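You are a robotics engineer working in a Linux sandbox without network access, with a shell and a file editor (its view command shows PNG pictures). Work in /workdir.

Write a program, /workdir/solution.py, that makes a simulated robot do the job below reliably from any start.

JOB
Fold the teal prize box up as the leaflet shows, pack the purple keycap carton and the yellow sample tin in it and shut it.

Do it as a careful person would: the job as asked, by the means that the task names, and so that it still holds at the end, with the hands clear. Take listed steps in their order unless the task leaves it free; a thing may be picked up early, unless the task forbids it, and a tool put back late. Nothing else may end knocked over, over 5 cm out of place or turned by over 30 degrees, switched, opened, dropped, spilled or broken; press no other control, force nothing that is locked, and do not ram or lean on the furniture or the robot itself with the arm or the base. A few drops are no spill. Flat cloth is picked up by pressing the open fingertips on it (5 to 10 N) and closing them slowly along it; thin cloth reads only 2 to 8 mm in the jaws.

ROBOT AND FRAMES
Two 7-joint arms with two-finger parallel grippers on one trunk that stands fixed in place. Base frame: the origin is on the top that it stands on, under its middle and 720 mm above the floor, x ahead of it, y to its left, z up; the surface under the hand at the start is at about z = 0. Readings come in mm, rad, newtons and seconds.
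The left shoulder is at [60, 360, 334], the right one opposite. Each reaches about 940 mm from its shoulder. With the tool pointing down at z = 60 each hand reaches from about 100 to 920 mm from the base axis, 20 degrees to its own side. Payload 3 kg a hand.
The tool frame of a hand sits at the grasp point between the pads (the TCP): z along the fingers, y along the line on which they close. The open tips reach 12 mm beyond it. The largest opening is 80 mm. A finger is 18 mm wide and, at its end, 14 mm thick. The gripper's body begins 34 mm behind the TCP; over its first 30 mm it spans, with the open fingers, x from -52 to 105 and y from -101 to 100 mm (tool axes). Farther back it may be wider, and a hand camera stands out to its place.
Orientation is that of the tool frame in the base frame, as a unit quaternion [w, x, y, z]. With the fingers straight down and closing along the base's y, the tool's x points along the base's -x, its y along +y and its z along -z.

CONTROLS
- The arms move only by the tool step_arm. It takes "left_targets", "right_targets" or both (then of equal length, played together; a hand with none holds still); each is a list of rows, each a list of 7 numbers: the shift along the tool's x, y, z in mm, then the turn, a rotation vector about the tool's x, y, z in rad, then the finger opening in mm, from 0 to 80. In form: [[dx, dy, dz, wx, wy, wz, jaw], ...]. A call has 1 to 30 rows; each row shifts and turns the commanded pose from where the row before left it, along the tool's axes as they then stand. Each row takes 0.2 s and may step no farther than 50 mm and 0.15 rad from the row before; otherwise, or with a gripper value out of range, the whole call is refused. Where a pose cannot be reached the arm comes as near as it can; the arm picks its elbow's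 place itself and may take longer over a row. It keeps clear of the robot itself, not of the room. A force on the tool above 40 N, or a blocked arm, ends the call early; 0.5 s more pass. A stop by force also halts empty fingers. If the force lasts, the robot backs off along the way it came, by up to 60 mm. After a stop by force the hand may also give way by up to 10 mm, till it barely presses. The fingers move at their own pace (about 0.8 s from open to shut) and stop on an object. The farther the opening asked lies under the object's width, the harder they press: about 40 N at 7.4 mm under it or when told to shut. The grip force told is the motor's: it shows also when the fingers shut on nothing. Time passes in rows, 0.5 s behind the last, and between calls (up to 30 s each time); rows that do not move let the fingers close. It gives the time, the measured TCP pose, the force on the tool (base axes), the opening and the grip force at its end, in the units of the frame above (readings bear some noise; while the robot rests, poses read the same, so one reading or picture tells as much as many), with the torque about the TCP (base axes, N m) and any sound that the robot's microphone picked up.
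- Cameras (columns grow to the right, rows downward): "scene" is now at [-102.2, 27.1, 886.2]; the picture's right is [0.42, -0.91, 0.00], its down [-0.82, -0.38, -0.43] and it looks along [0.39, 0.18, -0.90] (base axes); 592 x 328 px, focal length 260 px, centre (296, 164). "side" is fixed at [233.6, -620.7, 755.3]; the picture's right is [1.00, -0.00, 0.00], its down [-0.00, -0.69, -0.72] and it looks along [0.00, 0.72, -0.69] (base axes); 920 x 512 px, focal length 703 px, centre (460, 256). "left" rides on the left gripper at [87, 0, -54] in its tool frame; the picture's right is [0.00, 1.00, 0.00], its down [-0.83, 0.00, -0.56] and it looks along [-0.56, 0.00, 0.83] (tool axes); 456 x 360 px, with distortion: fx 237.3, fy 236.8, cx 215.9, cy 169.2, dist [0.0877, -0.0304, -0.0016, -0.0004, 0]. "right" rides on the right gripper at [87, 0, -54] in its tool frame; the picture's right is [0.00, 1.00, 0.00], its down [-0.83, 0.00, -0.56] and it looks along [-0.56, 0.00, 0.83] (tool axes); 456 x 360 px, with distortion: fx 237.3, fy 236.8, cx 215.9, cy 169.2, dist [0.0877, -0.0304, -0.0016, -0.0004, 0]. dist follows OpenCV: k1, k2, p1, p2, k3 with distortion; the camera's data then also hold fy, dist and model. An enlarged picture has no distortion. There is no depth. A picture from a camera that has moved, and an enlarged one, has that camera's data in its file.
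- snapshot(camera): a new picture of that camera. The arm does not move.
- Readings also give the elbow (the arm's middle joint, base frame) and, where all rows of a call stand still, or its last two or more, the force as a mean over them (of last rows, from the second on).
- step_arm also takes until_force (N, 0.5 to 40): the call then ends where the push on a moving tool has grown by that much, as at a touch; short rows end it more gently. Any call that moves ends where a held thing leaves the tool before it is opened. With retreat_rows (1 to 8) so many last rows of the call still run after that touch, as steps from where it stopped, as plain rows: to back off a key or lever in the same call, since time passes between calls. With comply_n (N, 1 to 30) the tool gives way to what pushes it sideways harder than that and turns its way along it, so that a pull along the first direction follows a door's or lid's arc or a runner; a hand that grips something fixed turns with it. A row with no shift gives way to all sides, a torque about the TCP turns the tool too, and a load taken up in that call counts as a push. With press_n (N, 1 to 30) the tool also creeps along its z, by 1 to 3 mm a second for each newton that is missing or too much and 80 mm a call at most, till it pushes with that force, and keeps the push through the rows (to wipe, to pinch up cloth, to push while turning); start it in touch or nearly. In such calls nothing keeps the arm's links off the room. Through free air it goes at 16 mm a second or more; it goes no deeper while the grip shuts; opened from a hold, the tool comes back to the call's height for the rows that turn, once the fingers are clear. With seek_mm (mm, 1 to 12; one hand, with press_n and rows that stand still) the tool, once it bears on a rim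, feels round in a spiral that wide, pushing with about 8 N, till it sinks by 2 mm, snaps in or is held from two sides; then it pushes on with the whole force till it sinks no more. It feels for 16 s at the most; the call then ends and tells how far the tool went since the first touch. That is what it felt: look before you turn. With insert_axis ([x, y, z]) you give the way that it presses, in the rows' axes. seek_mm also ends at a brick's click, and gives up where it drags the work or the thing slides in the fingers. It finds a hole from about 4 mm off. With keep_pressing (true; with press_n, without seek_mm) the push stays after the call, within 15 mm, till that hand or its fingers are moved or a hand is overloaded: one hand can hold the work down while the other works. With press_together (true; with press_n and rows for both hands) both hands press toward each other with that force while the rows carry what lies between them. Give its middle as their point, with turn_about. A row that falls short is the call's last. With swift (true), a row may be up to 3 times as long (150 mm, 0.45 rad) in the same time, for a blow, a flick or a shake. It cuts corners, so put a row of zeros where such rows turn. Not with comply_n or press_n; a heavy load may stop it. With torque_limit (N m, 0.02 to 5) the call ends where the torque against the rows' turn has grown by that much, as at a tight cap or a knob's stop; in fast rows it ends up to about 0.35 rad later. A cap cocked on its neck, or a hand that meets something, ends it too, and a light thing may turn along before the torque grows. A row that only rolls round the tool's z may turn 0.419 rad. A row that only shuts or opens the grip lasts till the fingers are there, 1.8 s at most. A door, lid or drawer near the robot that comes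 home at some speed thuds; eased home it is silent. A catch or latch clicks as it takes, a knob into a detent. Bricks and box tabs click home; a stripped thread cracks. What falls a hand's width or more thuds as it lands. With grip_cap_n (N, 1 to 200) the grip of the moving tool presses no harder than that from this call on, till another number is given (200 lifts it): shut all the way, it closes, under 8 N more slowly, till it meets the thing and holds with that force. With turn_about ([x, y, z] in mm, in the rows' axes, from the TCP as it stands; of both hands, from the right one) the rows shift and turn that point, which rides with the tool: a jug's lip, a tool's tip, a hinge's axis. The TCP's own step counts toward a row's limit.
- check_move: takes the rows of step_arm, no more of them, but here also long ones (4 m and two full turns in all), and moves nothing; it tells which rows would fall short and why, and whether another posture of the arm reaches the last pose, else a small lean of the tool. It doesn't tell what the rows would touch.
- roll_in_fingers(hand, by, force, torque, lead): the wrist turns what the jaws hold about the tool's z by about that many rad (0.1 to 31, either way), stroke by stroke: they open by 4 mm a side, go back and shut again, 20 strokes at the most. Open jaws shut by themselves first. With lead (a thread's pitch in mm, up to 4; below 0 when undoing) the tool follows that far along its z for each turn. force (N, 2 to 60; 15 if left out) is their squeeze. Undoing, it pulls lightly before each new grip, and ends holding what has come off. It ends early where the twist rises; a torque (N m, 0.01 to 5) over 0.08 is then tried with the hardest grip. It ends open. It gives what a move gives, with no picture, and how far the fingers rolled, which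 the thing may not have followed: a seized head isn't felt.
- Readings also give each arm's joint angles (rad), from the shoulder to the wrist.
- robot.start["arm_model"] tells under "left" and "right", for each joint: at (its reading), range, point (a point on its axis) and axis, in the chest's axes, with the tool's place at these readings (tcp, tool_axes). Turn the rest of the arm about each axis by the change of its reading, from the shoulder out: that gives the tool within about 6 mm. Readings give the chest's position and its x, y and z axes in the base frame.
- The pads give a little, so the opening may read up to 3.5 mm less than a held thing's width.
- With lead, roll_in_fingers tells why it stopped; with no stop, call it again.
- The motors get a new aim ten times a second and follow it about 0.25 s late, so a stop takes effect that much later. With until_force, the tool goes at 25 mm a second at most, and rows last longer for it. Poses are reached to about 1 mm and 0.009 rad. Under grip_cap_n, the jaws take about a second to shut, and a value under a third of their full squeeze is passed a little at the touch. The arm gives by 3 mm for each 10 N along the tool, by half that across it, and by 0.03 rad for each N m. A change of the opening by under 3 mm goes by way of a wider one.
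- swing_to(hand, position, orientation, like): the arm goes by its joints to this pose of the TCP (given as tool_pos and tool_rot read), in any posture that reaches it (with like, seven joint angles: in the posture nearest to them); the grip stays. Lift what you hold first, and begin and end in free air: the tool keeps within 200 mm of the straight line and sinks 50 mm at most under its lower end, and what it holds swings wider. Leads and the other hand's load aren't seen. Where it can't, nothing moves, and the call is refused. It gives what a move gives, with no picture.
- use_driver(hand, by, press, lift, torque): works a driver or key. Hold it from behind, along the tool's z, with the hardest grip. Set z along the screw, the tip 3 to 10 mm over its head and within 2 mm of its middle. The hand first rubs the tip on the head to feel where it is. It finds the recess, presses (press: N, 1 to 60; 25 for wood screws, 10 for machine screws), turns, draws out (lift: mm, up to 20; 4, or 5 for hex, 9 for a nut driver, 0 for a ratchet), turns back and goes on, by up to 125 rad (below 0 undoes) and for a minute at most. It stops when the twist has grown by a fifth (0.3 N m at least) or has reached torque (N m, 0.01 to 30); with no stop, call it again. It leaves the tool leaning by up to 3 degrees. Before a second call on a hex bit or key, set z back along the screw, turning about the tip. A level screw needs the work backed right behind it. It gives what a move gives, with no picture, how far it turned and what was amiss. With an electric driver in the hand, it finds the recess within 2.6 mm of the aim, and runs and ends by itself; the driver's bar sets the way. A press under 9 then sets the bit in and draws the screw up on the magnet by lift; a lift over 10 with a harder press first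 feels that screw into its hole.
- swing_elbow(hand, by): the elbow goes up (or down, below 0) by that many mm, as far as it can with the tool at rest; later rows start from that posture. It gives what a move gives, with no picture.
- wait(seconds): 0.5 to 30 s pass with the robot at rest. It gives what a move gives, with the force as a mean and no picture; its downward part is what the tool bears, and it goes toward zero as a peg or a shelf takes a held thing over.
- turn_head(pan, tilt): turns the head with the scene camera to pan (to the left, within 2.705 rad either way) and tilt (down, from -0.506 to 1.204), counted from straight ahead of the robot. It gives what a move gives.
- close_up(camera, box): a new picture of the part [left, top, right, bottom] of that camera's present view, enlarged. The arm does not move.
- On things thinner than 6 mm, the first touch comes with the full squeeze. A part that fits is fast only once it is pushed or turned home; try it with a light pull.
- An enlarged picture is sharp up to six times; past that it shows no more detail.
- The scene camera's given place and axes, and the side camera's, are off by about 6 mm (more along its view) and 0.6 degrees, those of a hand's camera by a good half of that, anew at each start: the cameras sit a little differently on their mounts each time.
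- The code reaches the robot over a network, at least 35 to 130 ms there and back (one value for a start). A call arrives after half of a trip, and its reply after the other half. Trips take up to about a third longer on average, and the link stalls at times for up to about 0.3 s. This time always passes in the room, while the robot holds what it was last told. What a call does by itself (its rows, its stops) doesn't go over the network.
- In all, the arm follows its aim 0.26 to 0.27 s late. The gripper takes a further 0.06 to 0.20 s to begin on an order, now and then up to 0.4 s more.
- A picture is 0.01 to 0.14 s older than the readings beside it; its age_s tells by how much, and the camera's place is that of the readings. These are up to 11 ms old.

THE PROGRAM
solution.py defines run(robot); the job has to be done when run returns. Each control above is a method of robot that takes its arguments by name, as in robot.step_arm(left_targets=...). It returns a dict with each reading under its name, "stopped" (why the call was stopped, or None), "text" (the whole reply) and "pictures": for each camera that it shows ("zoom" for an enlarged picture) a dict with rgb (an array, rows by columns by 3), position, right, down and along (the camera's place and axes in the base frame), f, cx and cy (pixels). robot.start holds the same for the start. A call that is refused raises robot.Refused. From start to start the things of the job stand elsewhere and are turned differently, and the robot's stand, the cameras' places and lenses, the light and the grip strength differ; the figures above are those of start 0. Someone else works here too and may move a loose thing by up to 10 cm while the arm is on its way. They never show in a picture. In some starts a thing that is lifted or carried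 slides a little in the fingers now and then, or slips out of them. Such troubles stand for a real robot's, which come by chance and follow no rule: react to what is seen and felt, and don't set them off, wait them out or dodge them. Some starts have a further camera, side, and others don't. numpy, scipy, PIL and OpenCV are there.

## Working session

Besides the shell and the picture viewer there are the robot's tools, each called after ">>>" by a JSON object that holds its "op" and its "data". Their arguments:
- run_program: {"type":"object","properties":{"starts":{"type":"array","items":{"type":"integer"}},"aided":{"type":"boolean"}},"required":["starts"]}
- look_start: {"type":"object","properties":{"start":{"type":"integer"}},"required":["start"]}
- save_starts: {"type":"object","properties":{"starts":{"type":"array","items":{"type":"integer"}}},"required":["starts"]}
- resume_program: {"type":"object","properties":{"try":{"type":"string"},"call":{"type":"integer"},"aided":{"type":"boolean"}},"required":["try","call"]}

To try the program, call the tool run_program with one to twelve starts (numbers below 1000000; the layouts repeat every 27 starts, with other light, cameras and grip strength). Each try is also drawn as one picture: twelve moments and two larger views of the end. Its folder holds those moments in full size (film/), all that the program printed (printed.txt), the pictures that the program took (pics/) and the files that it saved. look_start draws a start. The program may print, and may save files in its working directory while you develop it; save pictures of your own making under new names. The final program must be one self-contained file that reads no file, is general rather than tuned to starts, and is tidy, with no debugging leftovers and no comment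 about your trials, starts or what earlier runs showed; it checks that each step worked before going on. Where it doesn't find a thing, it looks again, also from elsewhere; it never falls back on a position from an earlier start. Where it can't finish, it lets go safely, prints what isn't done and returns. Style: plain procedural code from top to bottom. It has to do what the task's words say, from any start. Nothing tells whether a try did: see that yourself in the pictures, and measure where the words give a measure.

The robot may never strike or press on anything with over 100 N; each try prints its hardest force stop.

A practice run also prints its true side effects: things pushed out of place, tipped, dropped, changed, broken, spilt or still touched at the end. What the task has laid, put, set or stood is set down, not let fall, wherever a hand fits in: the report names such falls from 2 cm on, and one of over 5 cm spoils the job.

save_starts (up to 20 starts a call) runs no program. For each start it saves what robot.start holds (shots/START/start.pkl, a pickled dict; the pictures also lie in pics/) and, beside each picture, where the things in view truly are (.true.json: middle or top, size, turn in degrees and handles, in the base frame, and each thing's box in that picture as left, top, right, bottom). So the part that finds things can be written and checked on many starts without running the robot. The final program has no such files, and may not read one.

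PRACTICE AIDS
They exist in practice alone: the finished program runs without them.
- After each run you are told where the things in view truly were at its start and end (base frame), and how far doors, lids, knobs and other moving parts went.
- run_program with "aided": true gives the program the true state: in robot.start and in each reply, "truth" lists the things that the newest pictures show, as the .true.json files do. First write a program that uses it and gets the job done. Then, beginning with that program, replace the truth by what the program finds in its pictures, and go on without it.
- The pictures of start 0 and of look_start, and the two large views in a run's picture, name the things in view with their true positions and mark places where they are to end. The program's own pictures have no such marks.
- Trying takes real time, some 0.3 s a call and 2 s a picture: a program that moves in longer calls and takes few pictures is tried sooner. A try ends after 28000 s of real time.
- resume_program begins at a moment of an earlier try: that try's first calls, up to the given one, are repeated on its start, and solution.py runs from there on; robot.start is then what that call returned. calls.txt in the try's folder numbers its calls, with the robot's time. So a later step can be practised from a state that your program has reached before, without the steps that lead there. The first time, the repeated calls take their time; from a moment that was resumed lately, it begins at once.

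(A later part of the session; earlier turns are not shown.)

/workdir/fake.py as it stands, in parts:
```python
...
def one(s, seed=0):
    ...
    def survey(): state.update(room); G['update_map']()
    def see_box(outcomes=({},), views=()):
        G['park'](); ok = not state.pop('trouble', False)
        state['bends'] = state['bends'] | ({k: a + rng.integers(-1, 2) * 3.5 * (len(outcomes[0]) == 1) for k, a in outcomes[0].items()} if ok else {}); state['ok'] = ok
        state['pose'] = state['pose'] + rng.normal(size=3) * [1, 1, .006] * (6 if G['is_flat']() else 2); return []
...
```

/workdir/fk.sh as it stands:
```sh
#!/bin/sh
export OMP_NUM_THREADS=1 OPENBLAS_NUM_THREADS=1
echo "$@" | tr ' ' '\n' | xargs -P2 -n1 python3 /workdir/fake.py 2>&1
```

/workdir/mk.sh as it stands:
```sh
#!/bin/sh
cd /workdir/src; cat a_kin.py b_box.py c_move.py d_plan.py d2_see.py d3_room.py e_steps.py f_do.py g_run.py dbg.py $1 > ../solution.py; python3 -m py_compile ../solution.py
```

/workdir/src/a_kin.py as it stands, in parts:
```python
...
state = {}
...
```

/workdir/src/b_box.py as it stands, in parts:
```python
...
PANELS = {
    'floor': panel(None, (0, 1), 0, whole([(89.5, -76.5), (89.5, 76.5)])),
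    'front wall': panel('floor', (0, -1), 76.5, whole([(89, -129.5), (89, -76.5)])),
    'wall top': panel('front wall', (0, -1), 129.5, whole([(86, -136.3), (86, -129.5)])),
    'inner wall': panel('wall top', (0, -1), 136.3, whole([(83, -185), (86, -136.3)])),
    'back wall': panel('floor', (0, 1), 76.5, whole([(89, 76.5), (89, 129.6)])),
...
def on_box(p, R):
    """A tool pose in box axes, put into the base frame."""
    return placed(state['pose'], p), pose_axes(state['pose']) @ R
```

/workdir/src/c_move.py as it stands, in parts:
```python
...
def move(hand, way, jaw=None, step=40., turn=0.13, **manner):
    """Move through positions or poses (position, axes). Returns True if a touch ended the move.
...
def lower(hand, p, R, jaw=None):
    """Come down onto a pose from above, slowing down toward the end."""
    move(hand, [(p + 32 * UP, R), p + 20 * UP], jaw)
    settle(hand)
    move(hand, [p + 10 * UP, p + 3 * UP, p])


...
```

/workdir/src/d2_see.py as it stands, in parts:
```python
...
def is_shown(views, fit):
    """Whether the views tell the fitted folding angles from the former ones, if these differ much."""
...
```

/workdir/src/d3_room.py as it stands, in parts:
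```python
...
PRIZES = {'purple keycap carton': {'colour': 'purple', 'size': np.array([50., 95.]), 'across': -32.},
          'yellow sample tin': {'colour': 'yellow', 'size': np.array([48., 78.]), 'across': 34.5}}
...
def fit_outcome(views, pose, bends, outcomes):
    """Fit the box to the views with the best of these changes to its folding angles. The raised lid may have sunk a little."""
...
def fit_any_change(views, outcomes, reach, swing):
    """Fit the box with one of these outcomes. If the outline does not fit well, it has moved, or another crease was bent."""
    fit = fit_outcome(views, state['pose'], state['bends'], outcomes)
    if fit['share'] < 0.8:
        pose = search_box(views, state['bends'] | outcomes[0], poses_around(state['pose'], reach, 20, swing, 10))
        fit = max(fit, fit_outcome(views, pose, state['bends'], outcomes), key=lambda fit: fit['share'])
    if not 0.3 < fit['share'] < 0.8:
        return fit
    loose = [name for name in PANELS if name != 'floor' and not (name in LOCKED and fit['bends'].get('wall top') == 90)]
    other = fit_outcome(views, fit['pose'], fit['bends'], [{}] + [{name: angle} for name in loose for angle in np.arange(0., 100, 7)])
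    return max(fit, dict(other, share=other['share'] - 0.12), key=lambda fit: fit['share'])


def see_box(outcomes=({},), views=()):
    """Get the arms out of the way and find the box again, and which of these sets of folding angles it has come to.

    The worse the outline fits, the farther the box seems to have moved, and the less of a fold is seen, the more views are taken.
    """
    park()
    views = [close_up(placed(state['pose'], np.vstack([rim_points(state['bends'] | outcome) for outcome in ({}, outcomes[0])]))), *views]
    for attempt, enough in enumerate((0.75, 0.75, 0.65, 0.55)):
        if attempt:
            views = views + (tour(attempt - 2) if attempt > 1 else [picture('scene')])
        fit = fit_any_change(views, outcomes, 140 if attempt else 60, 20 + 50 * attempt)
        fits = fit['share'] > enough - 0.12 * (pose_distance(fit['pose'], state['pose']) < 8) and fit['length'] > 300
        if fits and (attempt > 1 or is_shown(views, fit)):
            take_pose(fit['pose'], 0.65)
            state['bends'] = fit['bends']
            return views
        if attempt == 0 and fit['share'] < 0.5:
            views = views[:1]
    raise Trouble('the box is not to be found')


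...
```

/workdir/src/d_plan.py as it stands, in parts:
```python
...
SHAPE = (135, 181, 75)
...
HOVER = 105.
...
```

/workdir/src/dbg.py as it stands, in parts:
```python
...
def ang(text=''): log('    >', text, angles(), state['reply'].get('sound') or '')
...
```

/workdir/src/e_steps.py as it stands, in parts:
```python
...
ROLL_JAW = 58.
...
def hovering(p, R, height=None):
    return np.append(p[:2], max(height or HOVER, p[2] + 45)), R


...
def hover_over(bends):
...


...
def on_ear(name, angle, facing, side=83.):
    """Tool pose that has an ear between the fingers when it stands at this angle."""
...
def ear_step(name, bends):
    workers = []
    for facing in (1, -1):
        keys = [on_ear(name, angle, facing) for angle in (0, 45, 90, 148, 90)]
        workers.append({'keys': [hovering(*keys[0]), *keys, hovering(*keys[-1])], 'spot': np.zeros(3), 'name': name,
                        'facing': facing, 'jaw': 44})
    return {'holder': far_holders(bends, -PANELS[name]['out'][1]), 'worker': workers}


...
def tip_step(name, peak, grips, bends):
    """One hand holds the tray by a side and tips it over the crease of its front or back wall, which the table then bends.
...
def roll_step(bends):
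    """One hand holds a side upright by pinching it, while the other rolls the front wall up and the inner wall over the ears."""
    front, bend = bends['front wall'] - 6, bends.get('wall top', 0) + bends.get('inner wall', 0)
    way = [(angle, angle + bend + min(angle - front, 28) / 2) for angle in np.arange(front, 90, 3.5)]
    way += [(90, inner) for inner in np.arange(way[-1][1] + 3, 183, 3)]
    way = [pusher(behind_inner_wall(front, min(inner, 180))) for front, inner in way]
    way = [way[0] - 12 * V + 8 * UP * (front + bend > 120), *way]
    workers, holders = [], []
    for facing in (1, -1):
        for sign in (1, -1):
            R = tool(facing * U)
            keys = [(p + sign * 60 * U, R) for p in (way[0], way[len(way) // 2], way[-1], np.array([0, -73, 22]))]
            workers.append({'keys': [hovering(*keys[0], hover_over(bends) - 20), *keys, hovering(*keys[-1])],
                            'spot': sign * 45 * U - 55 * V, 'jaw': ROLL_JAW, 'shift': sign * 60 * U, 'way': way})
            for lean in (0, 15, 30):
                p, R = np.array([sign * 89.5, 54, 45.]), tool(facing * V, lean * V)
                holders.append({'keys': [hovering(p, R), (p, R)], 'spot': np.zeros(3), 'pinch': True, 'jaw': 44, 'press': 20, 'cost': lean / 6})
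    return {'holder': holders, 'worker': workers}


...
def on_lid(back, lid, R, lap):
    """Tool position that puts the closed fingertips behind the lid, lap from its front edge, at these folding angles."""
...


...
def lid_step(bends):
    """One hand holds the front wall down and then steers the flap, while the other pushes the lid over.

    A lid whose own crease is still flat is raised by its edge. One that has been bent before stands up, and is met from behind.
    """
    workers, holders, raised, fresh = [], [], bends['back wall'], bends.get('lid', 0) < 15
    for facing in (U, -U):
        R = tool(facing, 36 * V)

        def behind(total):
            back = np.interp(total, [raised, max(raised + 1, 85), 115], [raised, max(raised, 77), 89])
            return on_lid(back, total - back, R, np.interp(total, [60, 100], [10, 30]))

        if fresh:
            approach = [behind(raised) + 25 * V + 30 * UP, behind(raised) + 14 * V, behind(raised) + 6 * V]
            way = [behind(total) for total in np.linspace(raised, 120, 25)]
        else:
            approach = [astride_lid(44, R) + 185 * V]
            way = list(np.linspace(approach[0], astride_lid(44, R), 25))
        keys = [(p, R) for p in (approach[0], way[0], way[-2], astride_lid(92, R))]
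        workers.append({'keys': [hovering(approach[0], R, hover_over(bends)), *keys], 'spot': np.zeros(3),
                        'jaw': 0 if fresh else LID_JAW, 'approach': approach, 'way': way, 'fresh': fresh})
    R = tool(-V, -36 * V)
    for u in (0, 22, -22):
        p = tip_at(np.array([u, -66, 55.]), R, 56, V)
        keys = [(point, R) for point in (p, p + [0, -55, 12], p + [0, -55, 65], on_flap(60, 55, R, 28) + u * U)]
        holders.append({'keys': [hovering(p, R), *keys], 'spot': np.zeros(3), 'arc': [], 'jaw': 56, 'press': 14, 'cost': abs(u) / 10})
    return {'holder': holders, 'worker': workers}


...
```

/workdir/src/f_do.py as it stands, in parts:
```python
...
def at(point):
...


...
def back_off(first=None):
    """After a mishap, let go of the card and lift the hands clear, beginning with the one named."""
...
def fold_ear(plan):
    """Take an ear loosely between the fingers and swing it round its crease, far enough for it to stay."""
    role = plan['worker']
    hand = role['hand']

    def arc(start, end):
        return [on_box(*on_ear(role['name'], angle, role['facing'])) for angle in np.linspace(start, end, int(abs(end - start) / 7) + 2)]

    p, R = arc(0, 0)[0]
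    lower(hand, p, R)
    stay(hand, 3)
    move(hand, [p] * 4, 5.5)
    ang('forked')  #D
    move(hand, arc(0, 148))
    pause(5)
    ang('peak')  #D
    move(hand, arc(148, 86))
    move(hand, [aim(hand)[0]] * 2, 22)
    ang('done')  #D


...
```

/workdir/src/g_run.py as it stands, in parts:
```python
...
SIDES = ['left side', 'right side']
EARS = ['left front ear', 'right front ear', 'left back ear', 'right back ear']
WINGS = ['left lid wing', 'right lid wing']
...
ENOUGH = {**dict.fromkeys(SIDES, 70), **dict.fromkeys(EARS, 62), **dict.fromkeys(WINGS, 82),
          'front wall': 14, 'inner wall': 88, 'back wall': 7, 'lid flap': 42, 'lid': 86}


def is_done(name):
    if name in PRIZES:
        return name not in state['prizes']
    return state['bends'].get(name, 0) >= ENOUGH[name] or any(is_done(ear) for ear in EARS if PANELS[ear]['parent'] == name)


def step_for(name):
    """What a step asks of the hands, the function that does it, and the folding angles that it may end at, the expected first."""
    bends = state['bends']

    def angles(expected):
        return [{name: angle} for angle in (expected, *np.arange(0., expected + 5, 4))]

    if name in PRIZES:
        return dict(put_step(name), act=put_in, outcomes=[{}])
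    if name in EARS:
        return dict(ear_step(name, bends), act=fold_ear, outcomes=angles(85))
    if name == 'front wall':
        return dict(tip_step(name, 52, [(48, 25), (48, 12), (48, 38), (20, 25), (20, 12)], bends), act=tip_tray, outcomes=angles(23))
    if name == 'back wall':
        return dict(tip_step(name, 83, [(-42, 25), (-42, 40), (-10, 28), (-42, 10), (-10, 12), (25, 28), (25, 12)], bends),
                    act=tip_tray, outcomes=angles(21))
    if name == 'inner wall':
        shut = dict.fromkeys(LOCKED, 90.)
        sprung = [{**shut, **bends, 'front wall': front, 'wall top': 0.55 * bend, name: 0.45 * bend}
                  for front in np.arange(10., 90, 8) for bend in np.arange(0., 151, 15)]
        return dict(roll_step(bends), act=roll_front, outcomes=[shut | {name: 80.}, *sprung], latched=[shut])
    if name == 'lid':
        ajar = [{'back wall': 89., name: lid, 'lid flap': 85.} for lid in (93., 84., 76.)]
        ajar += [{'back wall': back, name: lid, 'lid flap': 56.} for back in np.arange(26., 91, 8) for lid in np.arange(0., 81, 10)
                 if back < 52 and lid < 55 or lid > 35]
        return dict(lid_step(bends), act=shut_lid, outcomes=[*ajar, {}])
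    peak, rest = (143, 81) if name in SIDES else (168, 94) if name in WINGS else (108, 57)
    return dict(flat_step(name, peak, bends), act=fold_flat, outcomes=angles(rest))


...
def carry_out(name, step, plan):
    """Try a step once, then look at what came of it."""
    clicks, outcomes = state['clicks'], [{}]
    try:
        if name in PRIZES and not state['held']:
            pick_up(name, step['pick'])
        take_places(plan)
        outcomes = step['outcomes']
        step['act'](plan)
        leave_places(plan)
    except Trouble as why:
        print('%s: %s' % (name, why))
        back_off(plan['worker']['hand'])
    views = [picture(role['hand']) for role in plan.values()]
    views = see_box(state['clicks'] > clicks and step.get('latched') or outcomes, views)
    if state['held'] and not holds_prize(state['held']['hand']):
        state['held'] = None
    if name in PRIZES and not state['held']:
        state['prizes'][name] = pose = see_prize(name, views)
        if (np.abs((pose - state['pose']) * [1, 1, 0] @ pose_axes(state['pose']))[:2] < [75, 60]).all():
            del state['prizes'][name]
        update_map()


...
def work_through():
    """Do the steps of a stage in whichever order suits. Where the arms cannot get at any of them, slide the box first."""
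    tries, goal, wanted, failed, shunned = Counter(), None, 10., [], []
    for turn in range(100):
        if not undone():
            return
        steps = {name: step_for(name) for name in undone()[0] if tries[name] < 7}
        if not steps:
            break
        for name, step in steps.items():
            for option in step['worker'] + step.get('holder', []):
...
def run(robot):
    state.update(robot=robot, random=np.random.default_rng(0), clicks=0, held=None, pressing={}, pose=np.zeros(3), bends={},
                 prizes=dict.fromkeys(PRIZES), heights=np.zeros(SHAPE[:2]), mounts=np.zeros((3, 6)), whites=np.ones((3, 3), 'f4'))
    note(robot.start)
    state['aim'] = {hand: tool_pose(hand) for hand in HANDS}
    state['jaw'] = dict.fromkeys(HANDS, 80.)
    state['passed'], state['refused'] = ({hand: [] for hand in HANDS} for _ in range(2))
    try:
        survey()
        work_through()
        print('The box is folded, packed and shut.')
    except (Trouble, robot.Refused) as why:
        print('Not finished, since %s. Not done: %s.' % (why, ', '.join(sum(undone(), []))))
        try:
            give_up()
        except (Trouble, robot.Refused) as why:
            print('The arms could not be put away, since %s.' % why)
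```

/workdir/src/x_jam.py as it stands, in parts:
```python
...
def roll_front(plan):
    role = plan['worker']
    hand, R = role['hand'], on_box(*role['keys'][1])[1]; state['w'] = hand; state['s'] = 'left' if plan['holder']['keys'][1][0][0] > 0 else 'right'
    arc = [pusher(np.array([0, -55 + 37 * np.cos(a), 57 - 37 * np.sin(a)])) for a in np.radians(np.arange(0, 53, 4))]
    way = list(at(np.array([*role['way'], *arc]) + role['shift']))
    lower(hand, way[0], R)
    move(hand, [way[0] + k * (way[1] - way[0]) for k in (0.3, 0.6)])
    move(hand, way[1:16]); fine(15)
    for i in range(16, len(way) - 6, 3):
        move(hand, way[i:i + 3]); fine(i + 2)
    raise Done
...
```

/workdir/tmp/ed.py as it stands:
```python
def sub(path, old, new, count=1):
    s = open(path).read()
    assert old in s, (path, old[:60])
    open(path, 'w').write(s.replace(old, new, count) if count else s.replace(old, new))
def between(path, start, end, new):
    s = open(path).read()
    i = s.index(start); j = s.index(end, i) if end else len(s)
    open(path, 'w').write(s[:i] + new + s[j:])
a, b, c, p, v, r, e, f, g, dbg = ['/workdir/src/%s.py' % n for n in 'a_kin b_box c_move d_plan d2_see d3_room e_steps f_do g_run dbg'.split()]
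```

```bash
cd /workdir; grep -n "^PLAN lid \|^PLAN lid$" runs/078_start67/log.txt | cut -c1-40; sed -n '790,813p' runs/078_start67/log.txt | grep -v swing | sed -E 's/ +/ /g; s/array//g' | cut -c1-170; echo ...; grep "> done\|> back\|> tipped" runs/078_start67/log.txt | tail -6 | cut -c1-150;  echo == 62; sed -n '572,$p' runs/078_start62/log.txt | grep -v "swing dq 0.0" | sed -E 's/ +/ /g; s/array//g' | cut -c1-150 | sed -n '1p;4,42p'
```

```text
657:PLAN lid flap 21 t 1177.4 [ 339.1 -2
802:PLAN lid 12 t 1422.5 [ 340.2 -297.4 
827:PLAN lid 17 t 1462.0 [ 341.1 -295.2 
 t1405 l [-89.9 39.9 45.9] e [-0.4 -0.1 0.4] F [ 0.8 0.3 -0.7] j 40.0 
 t1407 l [-90. 39.8 46. ] e [-0.5 -0.2 0.5] F [ 1.5 -0.2 0.7] j 2.7 
 > pinched BW=9 FW=90 IW=91 LBE=-24 LFE=90 LLW=95 LS=90 L=-1 LF=58 RBE=83 RFE=90 RLW=96 RS=90 WT=88 @[[380, -178, 2], 11, 0] 
 t1410 l [-132.1 -39.4 46.2] e [0.4 0.7 0.7] F [0.1 0.6 1.5] j 2.7 
 t1412 l [-89.3 41. 45.8] e [0.2 1. 0.3] F [ 0.1 -0.2 0.2] j 29.7 
 t1413 l [-89.1 41.6 106.2] e [0.4 1.6 1.2] F [0.5 0.2 0.6] j 29.7 
 > let go BW=9 FW=90 IW=91 LBE=-24 LFE=90 LLW=95 LS=90 L=-1 LF=58 RBE=83 RFE=90 RLW=96 RS=90 WT=88 @[[341, -296, 2], -10, 0] 
LOOK 66 park pic 111 share 0.98 len 1848 moved [-0.3 3.9 0.4] err [-0.6 -0.2 0.4] 
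PLAN lid 12 t 1422.5 [ 340.2 -297.4 -9.7] {'holder': ('right', ([0., 0., 0.]), ([ 0. , -0.8, -0.6]), ([ 0. , 0.6, -0.8])), 'worker': ('left', ([0., 0., 0.]), ([1., 0., 0.
 t1435 r [ -0.2 -80. 114.8] e [-0.2 0.1 -0.1] F [ 0.5 -0.4 -0.3] j 55.4 
 t1436 l [ -0.4 308.8 105.9] e [-0.4 0.1 -0.2] F [-0.4 -0.4 0.8] j 0.2 
LOOK 67 hover pic 113 share 0.91 len 1610 moved [ 1.8 3.1 -0.1] err [1.2 1.5 0.1] 
 t1438 r [ -0.1 -79.9 94.3] e [-0.1 0.2 0.4] F [0.3 0.2 0.2] j 55.4 
 t1439 r [ 0.3 -79.3 74.8] e [0.3 0.8 0.9] F [-0.3 -0.4 0. ] j 55.4 
 t1442 r [ -0. -80.1 68.7] e [0. 0. 0.] F [-0.3 -1. 1.2] j 55.4 STOP row 9 (right hand): the force on the tool changed by as muc 
...
    > tipped BW=53 FW=90 IW=90 LBE=-81 LFE=90 LLW=0 LS=90 RBE=87 RFE=90 RS=89 WT=89 @[[323, -250, 68], -179, 56] 
    > back BW=16 FW=90 IW=90 LBE=-26 LFE=90 LLW=0 LS=90 RBE=83 RFE=90 RS=89 WT=89 @[[323, -171, 38], -179, 26] 
    > done BW=12 FW=90 IW=90 LBE=-26 LFE=90 LLW=0 LS=90 RBE=83 RFE=90 RS=89 WT=89 @[[323, -171, 2], -179, 0] 
    > done BW=6 FW=90 IW=90 LBE=-25 LFE=90 LLW=0 LS=90 LF=1 RBE=83 RFE=90 RLW=96 RS=89 WT=89 @[[166, -139, 9], -90, 6] 
    > done BW=6 FW=90 IW=90 LBE=-25 LFE=90 LLW=95 LS=90 LF=1 RBE=83 RFE=90 RLW=96 RS=89 WT=89 @[[167, -139, 9], -90, 6] 
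    > done BW=6 FW=90 IW=90 LBE=-25 LFE=90 LLW=95 LS=90 LF=58 RBE=83 RFE=90 RLW=96 RS=90 WT=89 @[[339, -297, 9], 10, 6] 
== 62
PLAN left lid wing 7 t 1067.7 [ 161.2 -108.3 -73.2] {'holder': ('right', ([ 63., 186., 3.]), ([-0.6, -0.6, 0.5]), ([-0.4, -0.4, -0.9])), 'worker': ('l
 t1086 l [-143. 215.4 140.7] e [ 0.1 -0.1 -0.4] F [ 1.2 -0.6 -0.3] j 0.0 
LOOK 51 hover pic 78 share 0.94 len 924 moved [-3. -1.3 -0.6] err [-1.4 -0.6 -0.8] 
 t1091 r [ 65.9 190.7 22.6] e [-1.5 0.8 0.7] F [-0.8 -2.1 0.7] j 0.0 
 > rocked BW=25 FW=89 IW=89 LBE=85 LFE=90 LLW=1 LS=90 L=1 LF=2 RBE=83 RFE=-71 RS=90 WT=90 @[[166, -105, 32], -73, 23] 
 t1092 r [ 66.7 190.3 20.1] e [0. 0. 0.] F [ 1.1 -0.6 2.2] j 0.0 STOP row 5 (right hand): the force on the tool changed by as muc 
 t1094 r [ 67. 189.8 17.5] e [-0.4 -0. 0. ] F [ 1.9 -6. 26.2] j 0.0 
 t1096 l [-143.4 214.5 35.2] e [-0.3 -1. 0. ] F [-0.4 0.5 0.8] j 0.0 
 t1097 l [-142.1 215.6 15. ] e [ 1. 0.1 -0.2] F [-0.2 -0.2 0.4] j 0.0 
 t1098 l [-141.2 215.7 12.8] e [ 0.9 0.2 -0.6] F [-0.1 -0.4 0.5] j 0.0 
 t1100 l [-138.7 215.7 12.8] e [0. 0. 0.] F [-0.5 0. -0.2] j 0.0 STOP row 7 (left hand): the force on the tool changed by as much 
 edge error 1.6056870988158864
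 t1102 l [-137.1 216.5 12.4] e [-4.9 1. -1.4] F [-17.5 2.1 0.2] j 0.0 
 t1104 l [-122.5 216.3 42.9] e [-2.4 0.8 0.2] F [-9.7 1.6 3.9] j 0.0 
 > lifted BW=25 FW=89 IW=89 LBE=85 LFE=90 LLW=46 LS=90 RBE=83 RFE=-71 RS=90 WT=90 @[[168, -108, 34], -73, 25] 
 t1106 l [-145. 215.8 32.5] e [-0.6 0.3 -1.1] F [-0.2 0.8 -0.3] j 0.0 
 > rest BW=25 FW=89 IW=89 LBE=85 LFE=90 LLW=19 LS=90 RBE=83 RFE=-71 RS=90 WT=90 @[[168, -108, 34], -73, 25] 
 t1108 l [-138.2 215.6 16.3] e [ 0.8 0.1 -1.1] F [ 0.4 -0.1 -0.1] j 0.0 
 t1114 l [-64.8 215.7 22.7] e [-0.5 0.2 0.3] F [-2.8 0.5 2. ] j 0.0 
 t1115 l [-64.3 215.7 22.4] e [-0.9 0.2 0.9] F [-3.3 -0.9 4.9] j 0.0 
 > peak BW=25 FW=89 IW=89 LBE=85 LFE=90 LLW=160 LS=90 RBE=83 RFE=-71 RS=90 WT=90 @[[168, -108, 34], -73, 25] 
 t1125 l [-108.8 215.4 38.1] e [ 1.1 -0.1 -0.3] F [-0.3 0.1 -0.3] j 0.0 
 t1126 l [-110.2 214.9 77.3] e [-0.3 -0.6 -1.1] F [ 0.5 -0.6 0.5] j 0.0 
 > done BW=25 FW=89 IW=89 LBE=85 LFE=90 LLW=96 LS=90 RBE=83 RFE=-71 RS=90 WT=90 @[[168, -108, 34], -73, 25] 
 t1128 l [-110.1 214. 141.2] e [-0.1 -1.5 0.1] F [0.6 0.7 0.2] j 0.0 
 t1128 l [-143.2 212.3 141.8] e [-0.1 -3.2 0.7] F [-0.4 -0.4 -1.1] j 0.0 
 t1130 r [ 67.4 164.8 84.1] e [ 0. -0.5 -6.5] F [0.9 0.1 0. ] j 0.0 
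 t1132 r [ 66.6 162.6 133.9] e [-0.7 -2.7 -7.2] F [-0.4 -0.3 0.9] j 0.0 
 t1132 r [ 67.3 166. 141.6] e [-0. 0.7 0.5] F [-0.6 0.3 0.1] j 0.0 
 t1133 r [ 67.2 166.1 141.5] e [-0.1 0.8 0.4] F [-0.3 0.9 0.9] j 0.0 
LOOK 52 park pic 81 share 0.52 len 2856 moved [ 5.4 13.9 -1.9] err [ 2.3 6.6 -2.4] {'LLW': (96, 98, 95.7)}
LOOK 53 park pic 81 share 0.46 len 2674 moved [ 8.3 59.8 -1.1] err [ 5.6 52.5 -1.5] {'LLW': (96, 98, 95.7)}
LOOK 54 park pic 81 share 0.55 len 3220 moved [ 6.8 10.1 0.2] err [ 3.7 2.8 -0.3] {'BW': (0, 0, 25.1)}
LOOK 55 park pic 82 share 0.40 len 5096 moved [ 5.7 14. -1.8] err [ 2.6 6.6 -2.3] {'LLW': (96, 98, 95.7)}
LOOK 56 park pic 82 share 0.30 len 4130 moved [ 16.9 132.4 -1.3] err [ 14.8 124.9 -1.8] {'LLW': (96, 96, 95.7)}
LOOK 57 park pic 82 share 0.43 len 5502 moved [7.2 6.3 0.3] err [ 4.1 -1.1 -0.1] {'BW': (0, 0, 25.1)}
LOOK 58 park pic 89 share 0.26 len 16422 moved [ 5.5 13.7 -1.7] err [ 2.5 6.3 -2.2] {'LLW': (96, 98, 95.7)}
LOOK 59 park pic 89 share 0.17 len 14168 moved [ 10.4 130.1 -4.4] err [ 8.3 122.7 -4.9] {'LLW': (96, 96, 95.7)}
LOOK 60 park pic 98 share 0.25 len 29078 moved [ 6.8 14.7 -1.2] err [ 3.7 7.3 -1.7] {'LLW': (96, 98, 95.7)}
LOOK 61 park pic 98 share 0.17 len 25018 moved [ 8.6 130.3 -3.6] err [ 6.5 122.9 -4.1] {'LLW': (96, 96, 95.7)}
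```

```bash
cd /workdir; for d in runs/07[5-8]_*; do echo -n "${d#runs/}: "; grep "> tipped\|> rocked" $d/log.txt | grep "BW=" | sed -E 's/.*> (tipped|rocked) (BW=[-0-9]+).* ([-0-9]+)\] *$/\1 \2 t\3/' | sed 's/tipped/T/; s/rocked/r/' | tr '\n' ' '; grep -o "grip_force: [0-9.]*" $d/full.txt | awk '{if($2>m)m=$2}END{print "grip",m}'; done
```

```text
075_start1: T BW=-2 t52 T BW=79 t81 r BW=24 t22 r BW=24 t21 grip 32.5
075_start19: T BW=-2 t53 T BW=81 t81 r BW=25 t23 r BW=22 t20 grip 39.8
075_start20: T BW=-1 t51 T BW=79 t79 r BW=24 t21 r BW=23 t21 grip 29.0
075_start7: T BW=-2 t52 T BW=77 t82 r BW=24 t22 r BW=23 t20 grip 42.4
076_start28: T BW=-2 t52 T BW=81 t81 r BW=25 t24 r BW=24 t22 r BW=24 t21 grip 40.6
076_start34: T BW=-2 t51 T BW=61 t61 r BW=15 t13 r BW=16 t14 r BW=16 t13 grip 40.5
076_start46: T BW=-2 t52 T BW=80 t80 r BW=24 t21 r BW=23 t21 r BW=23 t21 grip 31.6
076_start47: T BW=-2 t51 T BW=8 t0 r BW=8 t5 T BW=80 t81 r BW=25 t23 r BW=23 t20 grip 24.7
077_start57: T BW=-2 t52 T BW=78 t80 r BW=24 t22 r BW=23 t20 r BW=23 t21 grip 29.7
077_start58: T BW=-2 t51 T BW=80 t80 r BW=24 t21 r BW=24 t22 r BW=24 t22 grip 24.6
077_start60: T BW=-2 t52 T BW=80 t81 r BW=13 t9 r BW=14 t12 r BW=14 t12 grip 29.8
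077_start62: grip 0.6
077_start64: T BW=-2 t51 grip 22.8
077_start65: T BW=-2 t51 T BW=73 t80 r BW=12 t8 r BW=13 t10 r BW=13 t10 grip 23.6
077_start66: grip 41.7
077_start67: T BW=-2 t51 T BW=81 t81 r BW=25 t24 r BW=24 t22 r BW=23 t21 grip 26.6
078_start31: T BW=-2 t51 T BW=54 t54 r BW=10 t7 r BW=9 t7 r BW=9 t7 grip 41.8
078_start49: T BW=-2 t51 T BW=15 t37 T BW=18 t39 T BW=32 t38 r BW=7 t8 r BW=7 t8 r BW=6 t6 grip 41.0
078_start62: T BW=-2 t48 T BW=81 t81 r BW=25 t23 grip 27.6
078_start64: T BW=-1 t51 grip 22.7
078_start66: T BW=-2 t52 T BW=74 t74 r BW=14 t13 r BW=9 t7 r BW=9 t6 grip 41.8
078_start67: T BW=-2 t51 T BW=53 t56 r BW=11 t8 r BW=8 t6 r BW=9 t6 grip 26.9
```

```bash
cd /workdir; cat > tmp/ed4.py <<'E'
from ed import *
sub(g, "(143, 81) if name in SIDES", "(147, 83) if name in SIDES")
# push the free side upright before the roll
sub(e, '''    """One hand holds a side upright by pinching it, while the other rolls the front wall up and the inner wall over the ears."""''',
'''    """One hand holds a side upright by pinching it, while the other rolls the front wall up and the inner wall over the ears.

    That hand first pushes the other side upright, since the ear of a leaning side stands high and catches in the creases.
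    """''')
sub(e, '''            workers.append({'keys': [hovering(*keys[0], hover_over(bends) - 20), *keys, hovering(*keys[-1])],
                            'spot': sign * 45 * U - 55 * V, 'jaw': ROLL_JAW, 'shift': sign * 60 * U, 'way': way})''',
'''            nudge = [np.array([sign * u, -73., z]) for u, z in ((122, HOVER), (122, 52), (100.5, 52))]
            start = hovering(*keys[0], max(hover_over(bends) - 20, HOVER))
            workers.append({'keys': [start, *[(p, R) for p in nudge], start, *keys, hovering(*keys[-1])], 'nudge': nudge,
                            'spot': sign * 45 * U - 55 * V, 'jaw': ROLL_JAW, 'shift': sign * 60 * U, 'way': way})''')
sub(f, '''    lower(hand, way[0], R)
    move(hand, [way[0] + k''', '''    above, beside, against_side = at(np.array(role['nudge']))
    move(hand, [above])
    lower(hand, beside, R)
    move(hand, [against_side] * 3, step=4)
    ang('nudged')  #D
    move(hand, [beside], step=6)
    move(hand, [above, on_box(*role['keys'][0])])
    ang('nudge off')  #D
    lower(hand, way[0], R)
    move(hand, [way[0] + k''')
# ears from where they stand
sub(e, "        keys = [on_ear(name, angle, facing) for angle in (0, 45, 90, 148, 90)]", "        keys = [on_ear(name, angle, facing) for angle in (*np.linspace(bends.get(name, 0.), 148, 4), 90)]")
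sub(f, """    role = plan['worker']
    hand = role['hand']

    def arc(start, end):""", """    role = plan['worker']
    hand, rest = role['hand'], state['bends'].get(role['name'], 0.)

    def arc(start, end):""")
sub(f, "    p, R = arc(0, 0)[0]\n", "    p, R = arc(rest, rest)[0]\n")
sub(f, "arc(0, 148)", "arc(rest, 148)")
sub(g, "np.arange(0., expected + 5, 4))]", "np.arange(-48. if name in EARS else 0., expected + 5, 4))]")
sub(r, """    other = fit_outcome(views, fit['pose'], fit['bends'], [{}] + [{name: angle} for name in loose for angle in np.arange(0., 100, 7)])
""", """    changes = [{name: angle} for name in loose for angle in np.arange(-49. if 'ear' in name else 0., 100, 7)]
    other = fit_outcome(views, fit['pose'], fit['bends'], [{}, *changes])
""")
# back wall
sub(g, "tip_step(name, 83,", "tip_step(name, 79,")
sub(g, "act=tip_tray, outcomes=angles(21))", "act=tip_tray, outcomes=angles(20))")
sub(g, "'back wall': 7,", "'back wall': 10,")
between(g, "def is_done(", "def step_for(", '''def is_done(name):
    """Whether a step is done. The back wall only needs its crease for now, as it is raised for good with the lid."""
    if name in PRIZES:
        return name not in state['prizes']
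    if name == 'back wall' and (state['tries'][name] > 3 or any(map(is_done, WINGS + ['lid flap']))):
        return True
    return state['bends'].get(name, 0) >= ENOUGH[name] or any(is_done(ear) for ear in EARS if PANELS[ear]['parent'] == name)


''')
sub(g, "    tries, goal, wanted, failed, shunned = Counter(), None, 10., [], []", "    tries, goal, wanted, failed, shunned = state['tries'], None, 10., [], []")
sub(g, "clicks=0, held=None, pressing={}, pose=np.zeros(3), bends={},\n                 prizes", "tries=Counter(), clicks=0, held=None, pressing={},\n                 pose=np.zeros(3), bends={}, prizes")
sub(g, "dict.fromkeys(PRIZES), heights=np.zeros(SHAPE[:2]), mounts", "dict.fromkeys(PRIZES), heights=np.zeros(SHAPE[:2]),\n                 mounts")
sub(e, "raised, fresh = [], [], bends['back wall'],", "raised, fresh = [], [], bends.get('back wall', 0.),")
sub(e, "            return on_lid(back, total - back, R, np.interp(total, [60, 100], [10, 30]))", "            return np.maximum(on_lid(back, total - back, R, np.interp(total, [60, 100], [10, 30])), [-np.inf, -np.inf, 40])")
# thorough look after a mishap
sub(r, "def see_box(outcomes=({},), views=()):", "def see_box(outcomes=({},), views=(), in_doubt=False):")
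sub(r, "(attempt > 1 or is_shown(views, fit))", "(attempt > 1 or not in_doubt and is_shown(views, fit))")
sub(g, "    clicks, outcomes = state['clicks'], [{}]\n", "    clicks, outcomes, in_doubt = state['clicks'], [{}], False\n")
sub(g, "        back_off(plan['worker']['hand'])\n", "        back_off(plan['worker']['hand'])\n        in_doubt = len(outcomes) > 1\n")
sub(g, "step.get('latched') or outcomes, views)", "step.get('latched') or outcomes, views, in_doubt)")
E
PYTHONPATH=tmp python3 tmp/ed4.py; ./mk.sh; grep -n "Counter\|tries" fake.py | head; time ./fk.sh 0 7 | tail -20 | cut -c1-200
```

```text
    for s in map(int, sys.argv[1:]): one(s, seed)
                                     ~~~^^^^^^^^^
  File "/workdir/fake.py", line 70, in one
    t = time.time(); G['run'](robot)
                     ~~~~~~~~^^^^^^^
  File "<string>", line 2049, in run
  File "<string>", line 2012, in work_through
  File "<string>", line 1972, in carry_out
TypeError: one.<locals>.see_box() takes from 0 to 2 positional arguments but 3 were given
Traceback (most recent call last):
  File "/workdir/fake.py", line 78, in <module>
    for s in map(int, sys.argv[1:]): one(s, seed)
                                     ~~~^^^^^^^^^
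  File "/workdir/fake.py", line 70, in one
    t = time.time(); G['run'](robot)
                     ~~~~~~~~^^^^^^^
  File "<string>", line 2049, in run
  File "<string>", line 2012, in work_through
  File "<string>", line 1972, in carry_out
TypeError: one.<locals>.see_box() takes from 0 to 2 positional arguments but 3 were given
real	0m17.244s
user	0m18.814s
sys	0m1.283s
```

```bash
cd /workdir; sed -i -E 's/def see_box\(outcomes=([^)]*\)), views=\(\)\)/def see_box(outcomes=\1, views=(), in_doubt=False)/' fake.py; grep -n "def see_box" fake.py; time ./fk.sh 0 7 1 16 | tail -20 | cut -c1-220
```

```text
46:    def see_box(outcomes=({},), views=(), in_doubt=False):
0 sim 1045 calls 535 cpu 82: LS10 ~281 RS21 RFE15 ~231 LBE22 LFE21 ~467 RBE15 ~500 FW12 ~172 IW21 BW21 ~182 LF15 ~217 RLW21 LLW20 ~227 PKC22 (0, 0, 0) ~131 YST22 (0, 0, 0) ~265 L18 OK
7 sim 1233 calls 621 cpu 120: ~94 LS12 ~120 RS19 RBE14 ~130 LFE20 LBE15 ~86 RFE19 ~272 FW14 ~56 IW12 ~111 BW22 LLW12 ~535 ~202 RLW20 ~204 LF18 PKC21 (10, 14, 0) YST22 (-45, -26, 13) YST22 (0, 0, 0) ~491 L22 OK
1 sim 1226 calls 621 cpu 108: ~192 ~46 LS12 ~573 RS21 RFE20 RBE13 ~288 LFE22 LBE21 ~46 FW19 ~389 IW19 ~185 BW22 ~373 RLW22 LLW18 ~355 LF22 PKC22 (-10, 14, -26) ~62 PKC23 (0, 0, 0) ~83 YST19 (-10, 0, 0) ~64 L21 OK
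16 sim 1098 calls 554 cpu 86: LS7 ~131 RS18 RBE19 ~174 LBE19 LFE19 RFE12 FW14 IW16 BW10 ~348 RLW20 ~185 LF19 ~124 LLW20 ~198 PKC22 (0, 14, 0) YST21 (-45, 0, -13) YST24 (0, 0, 0) ~298 L17 OK
real	3m29.718s
user	5m59.959s
sys	0m14.653s
```

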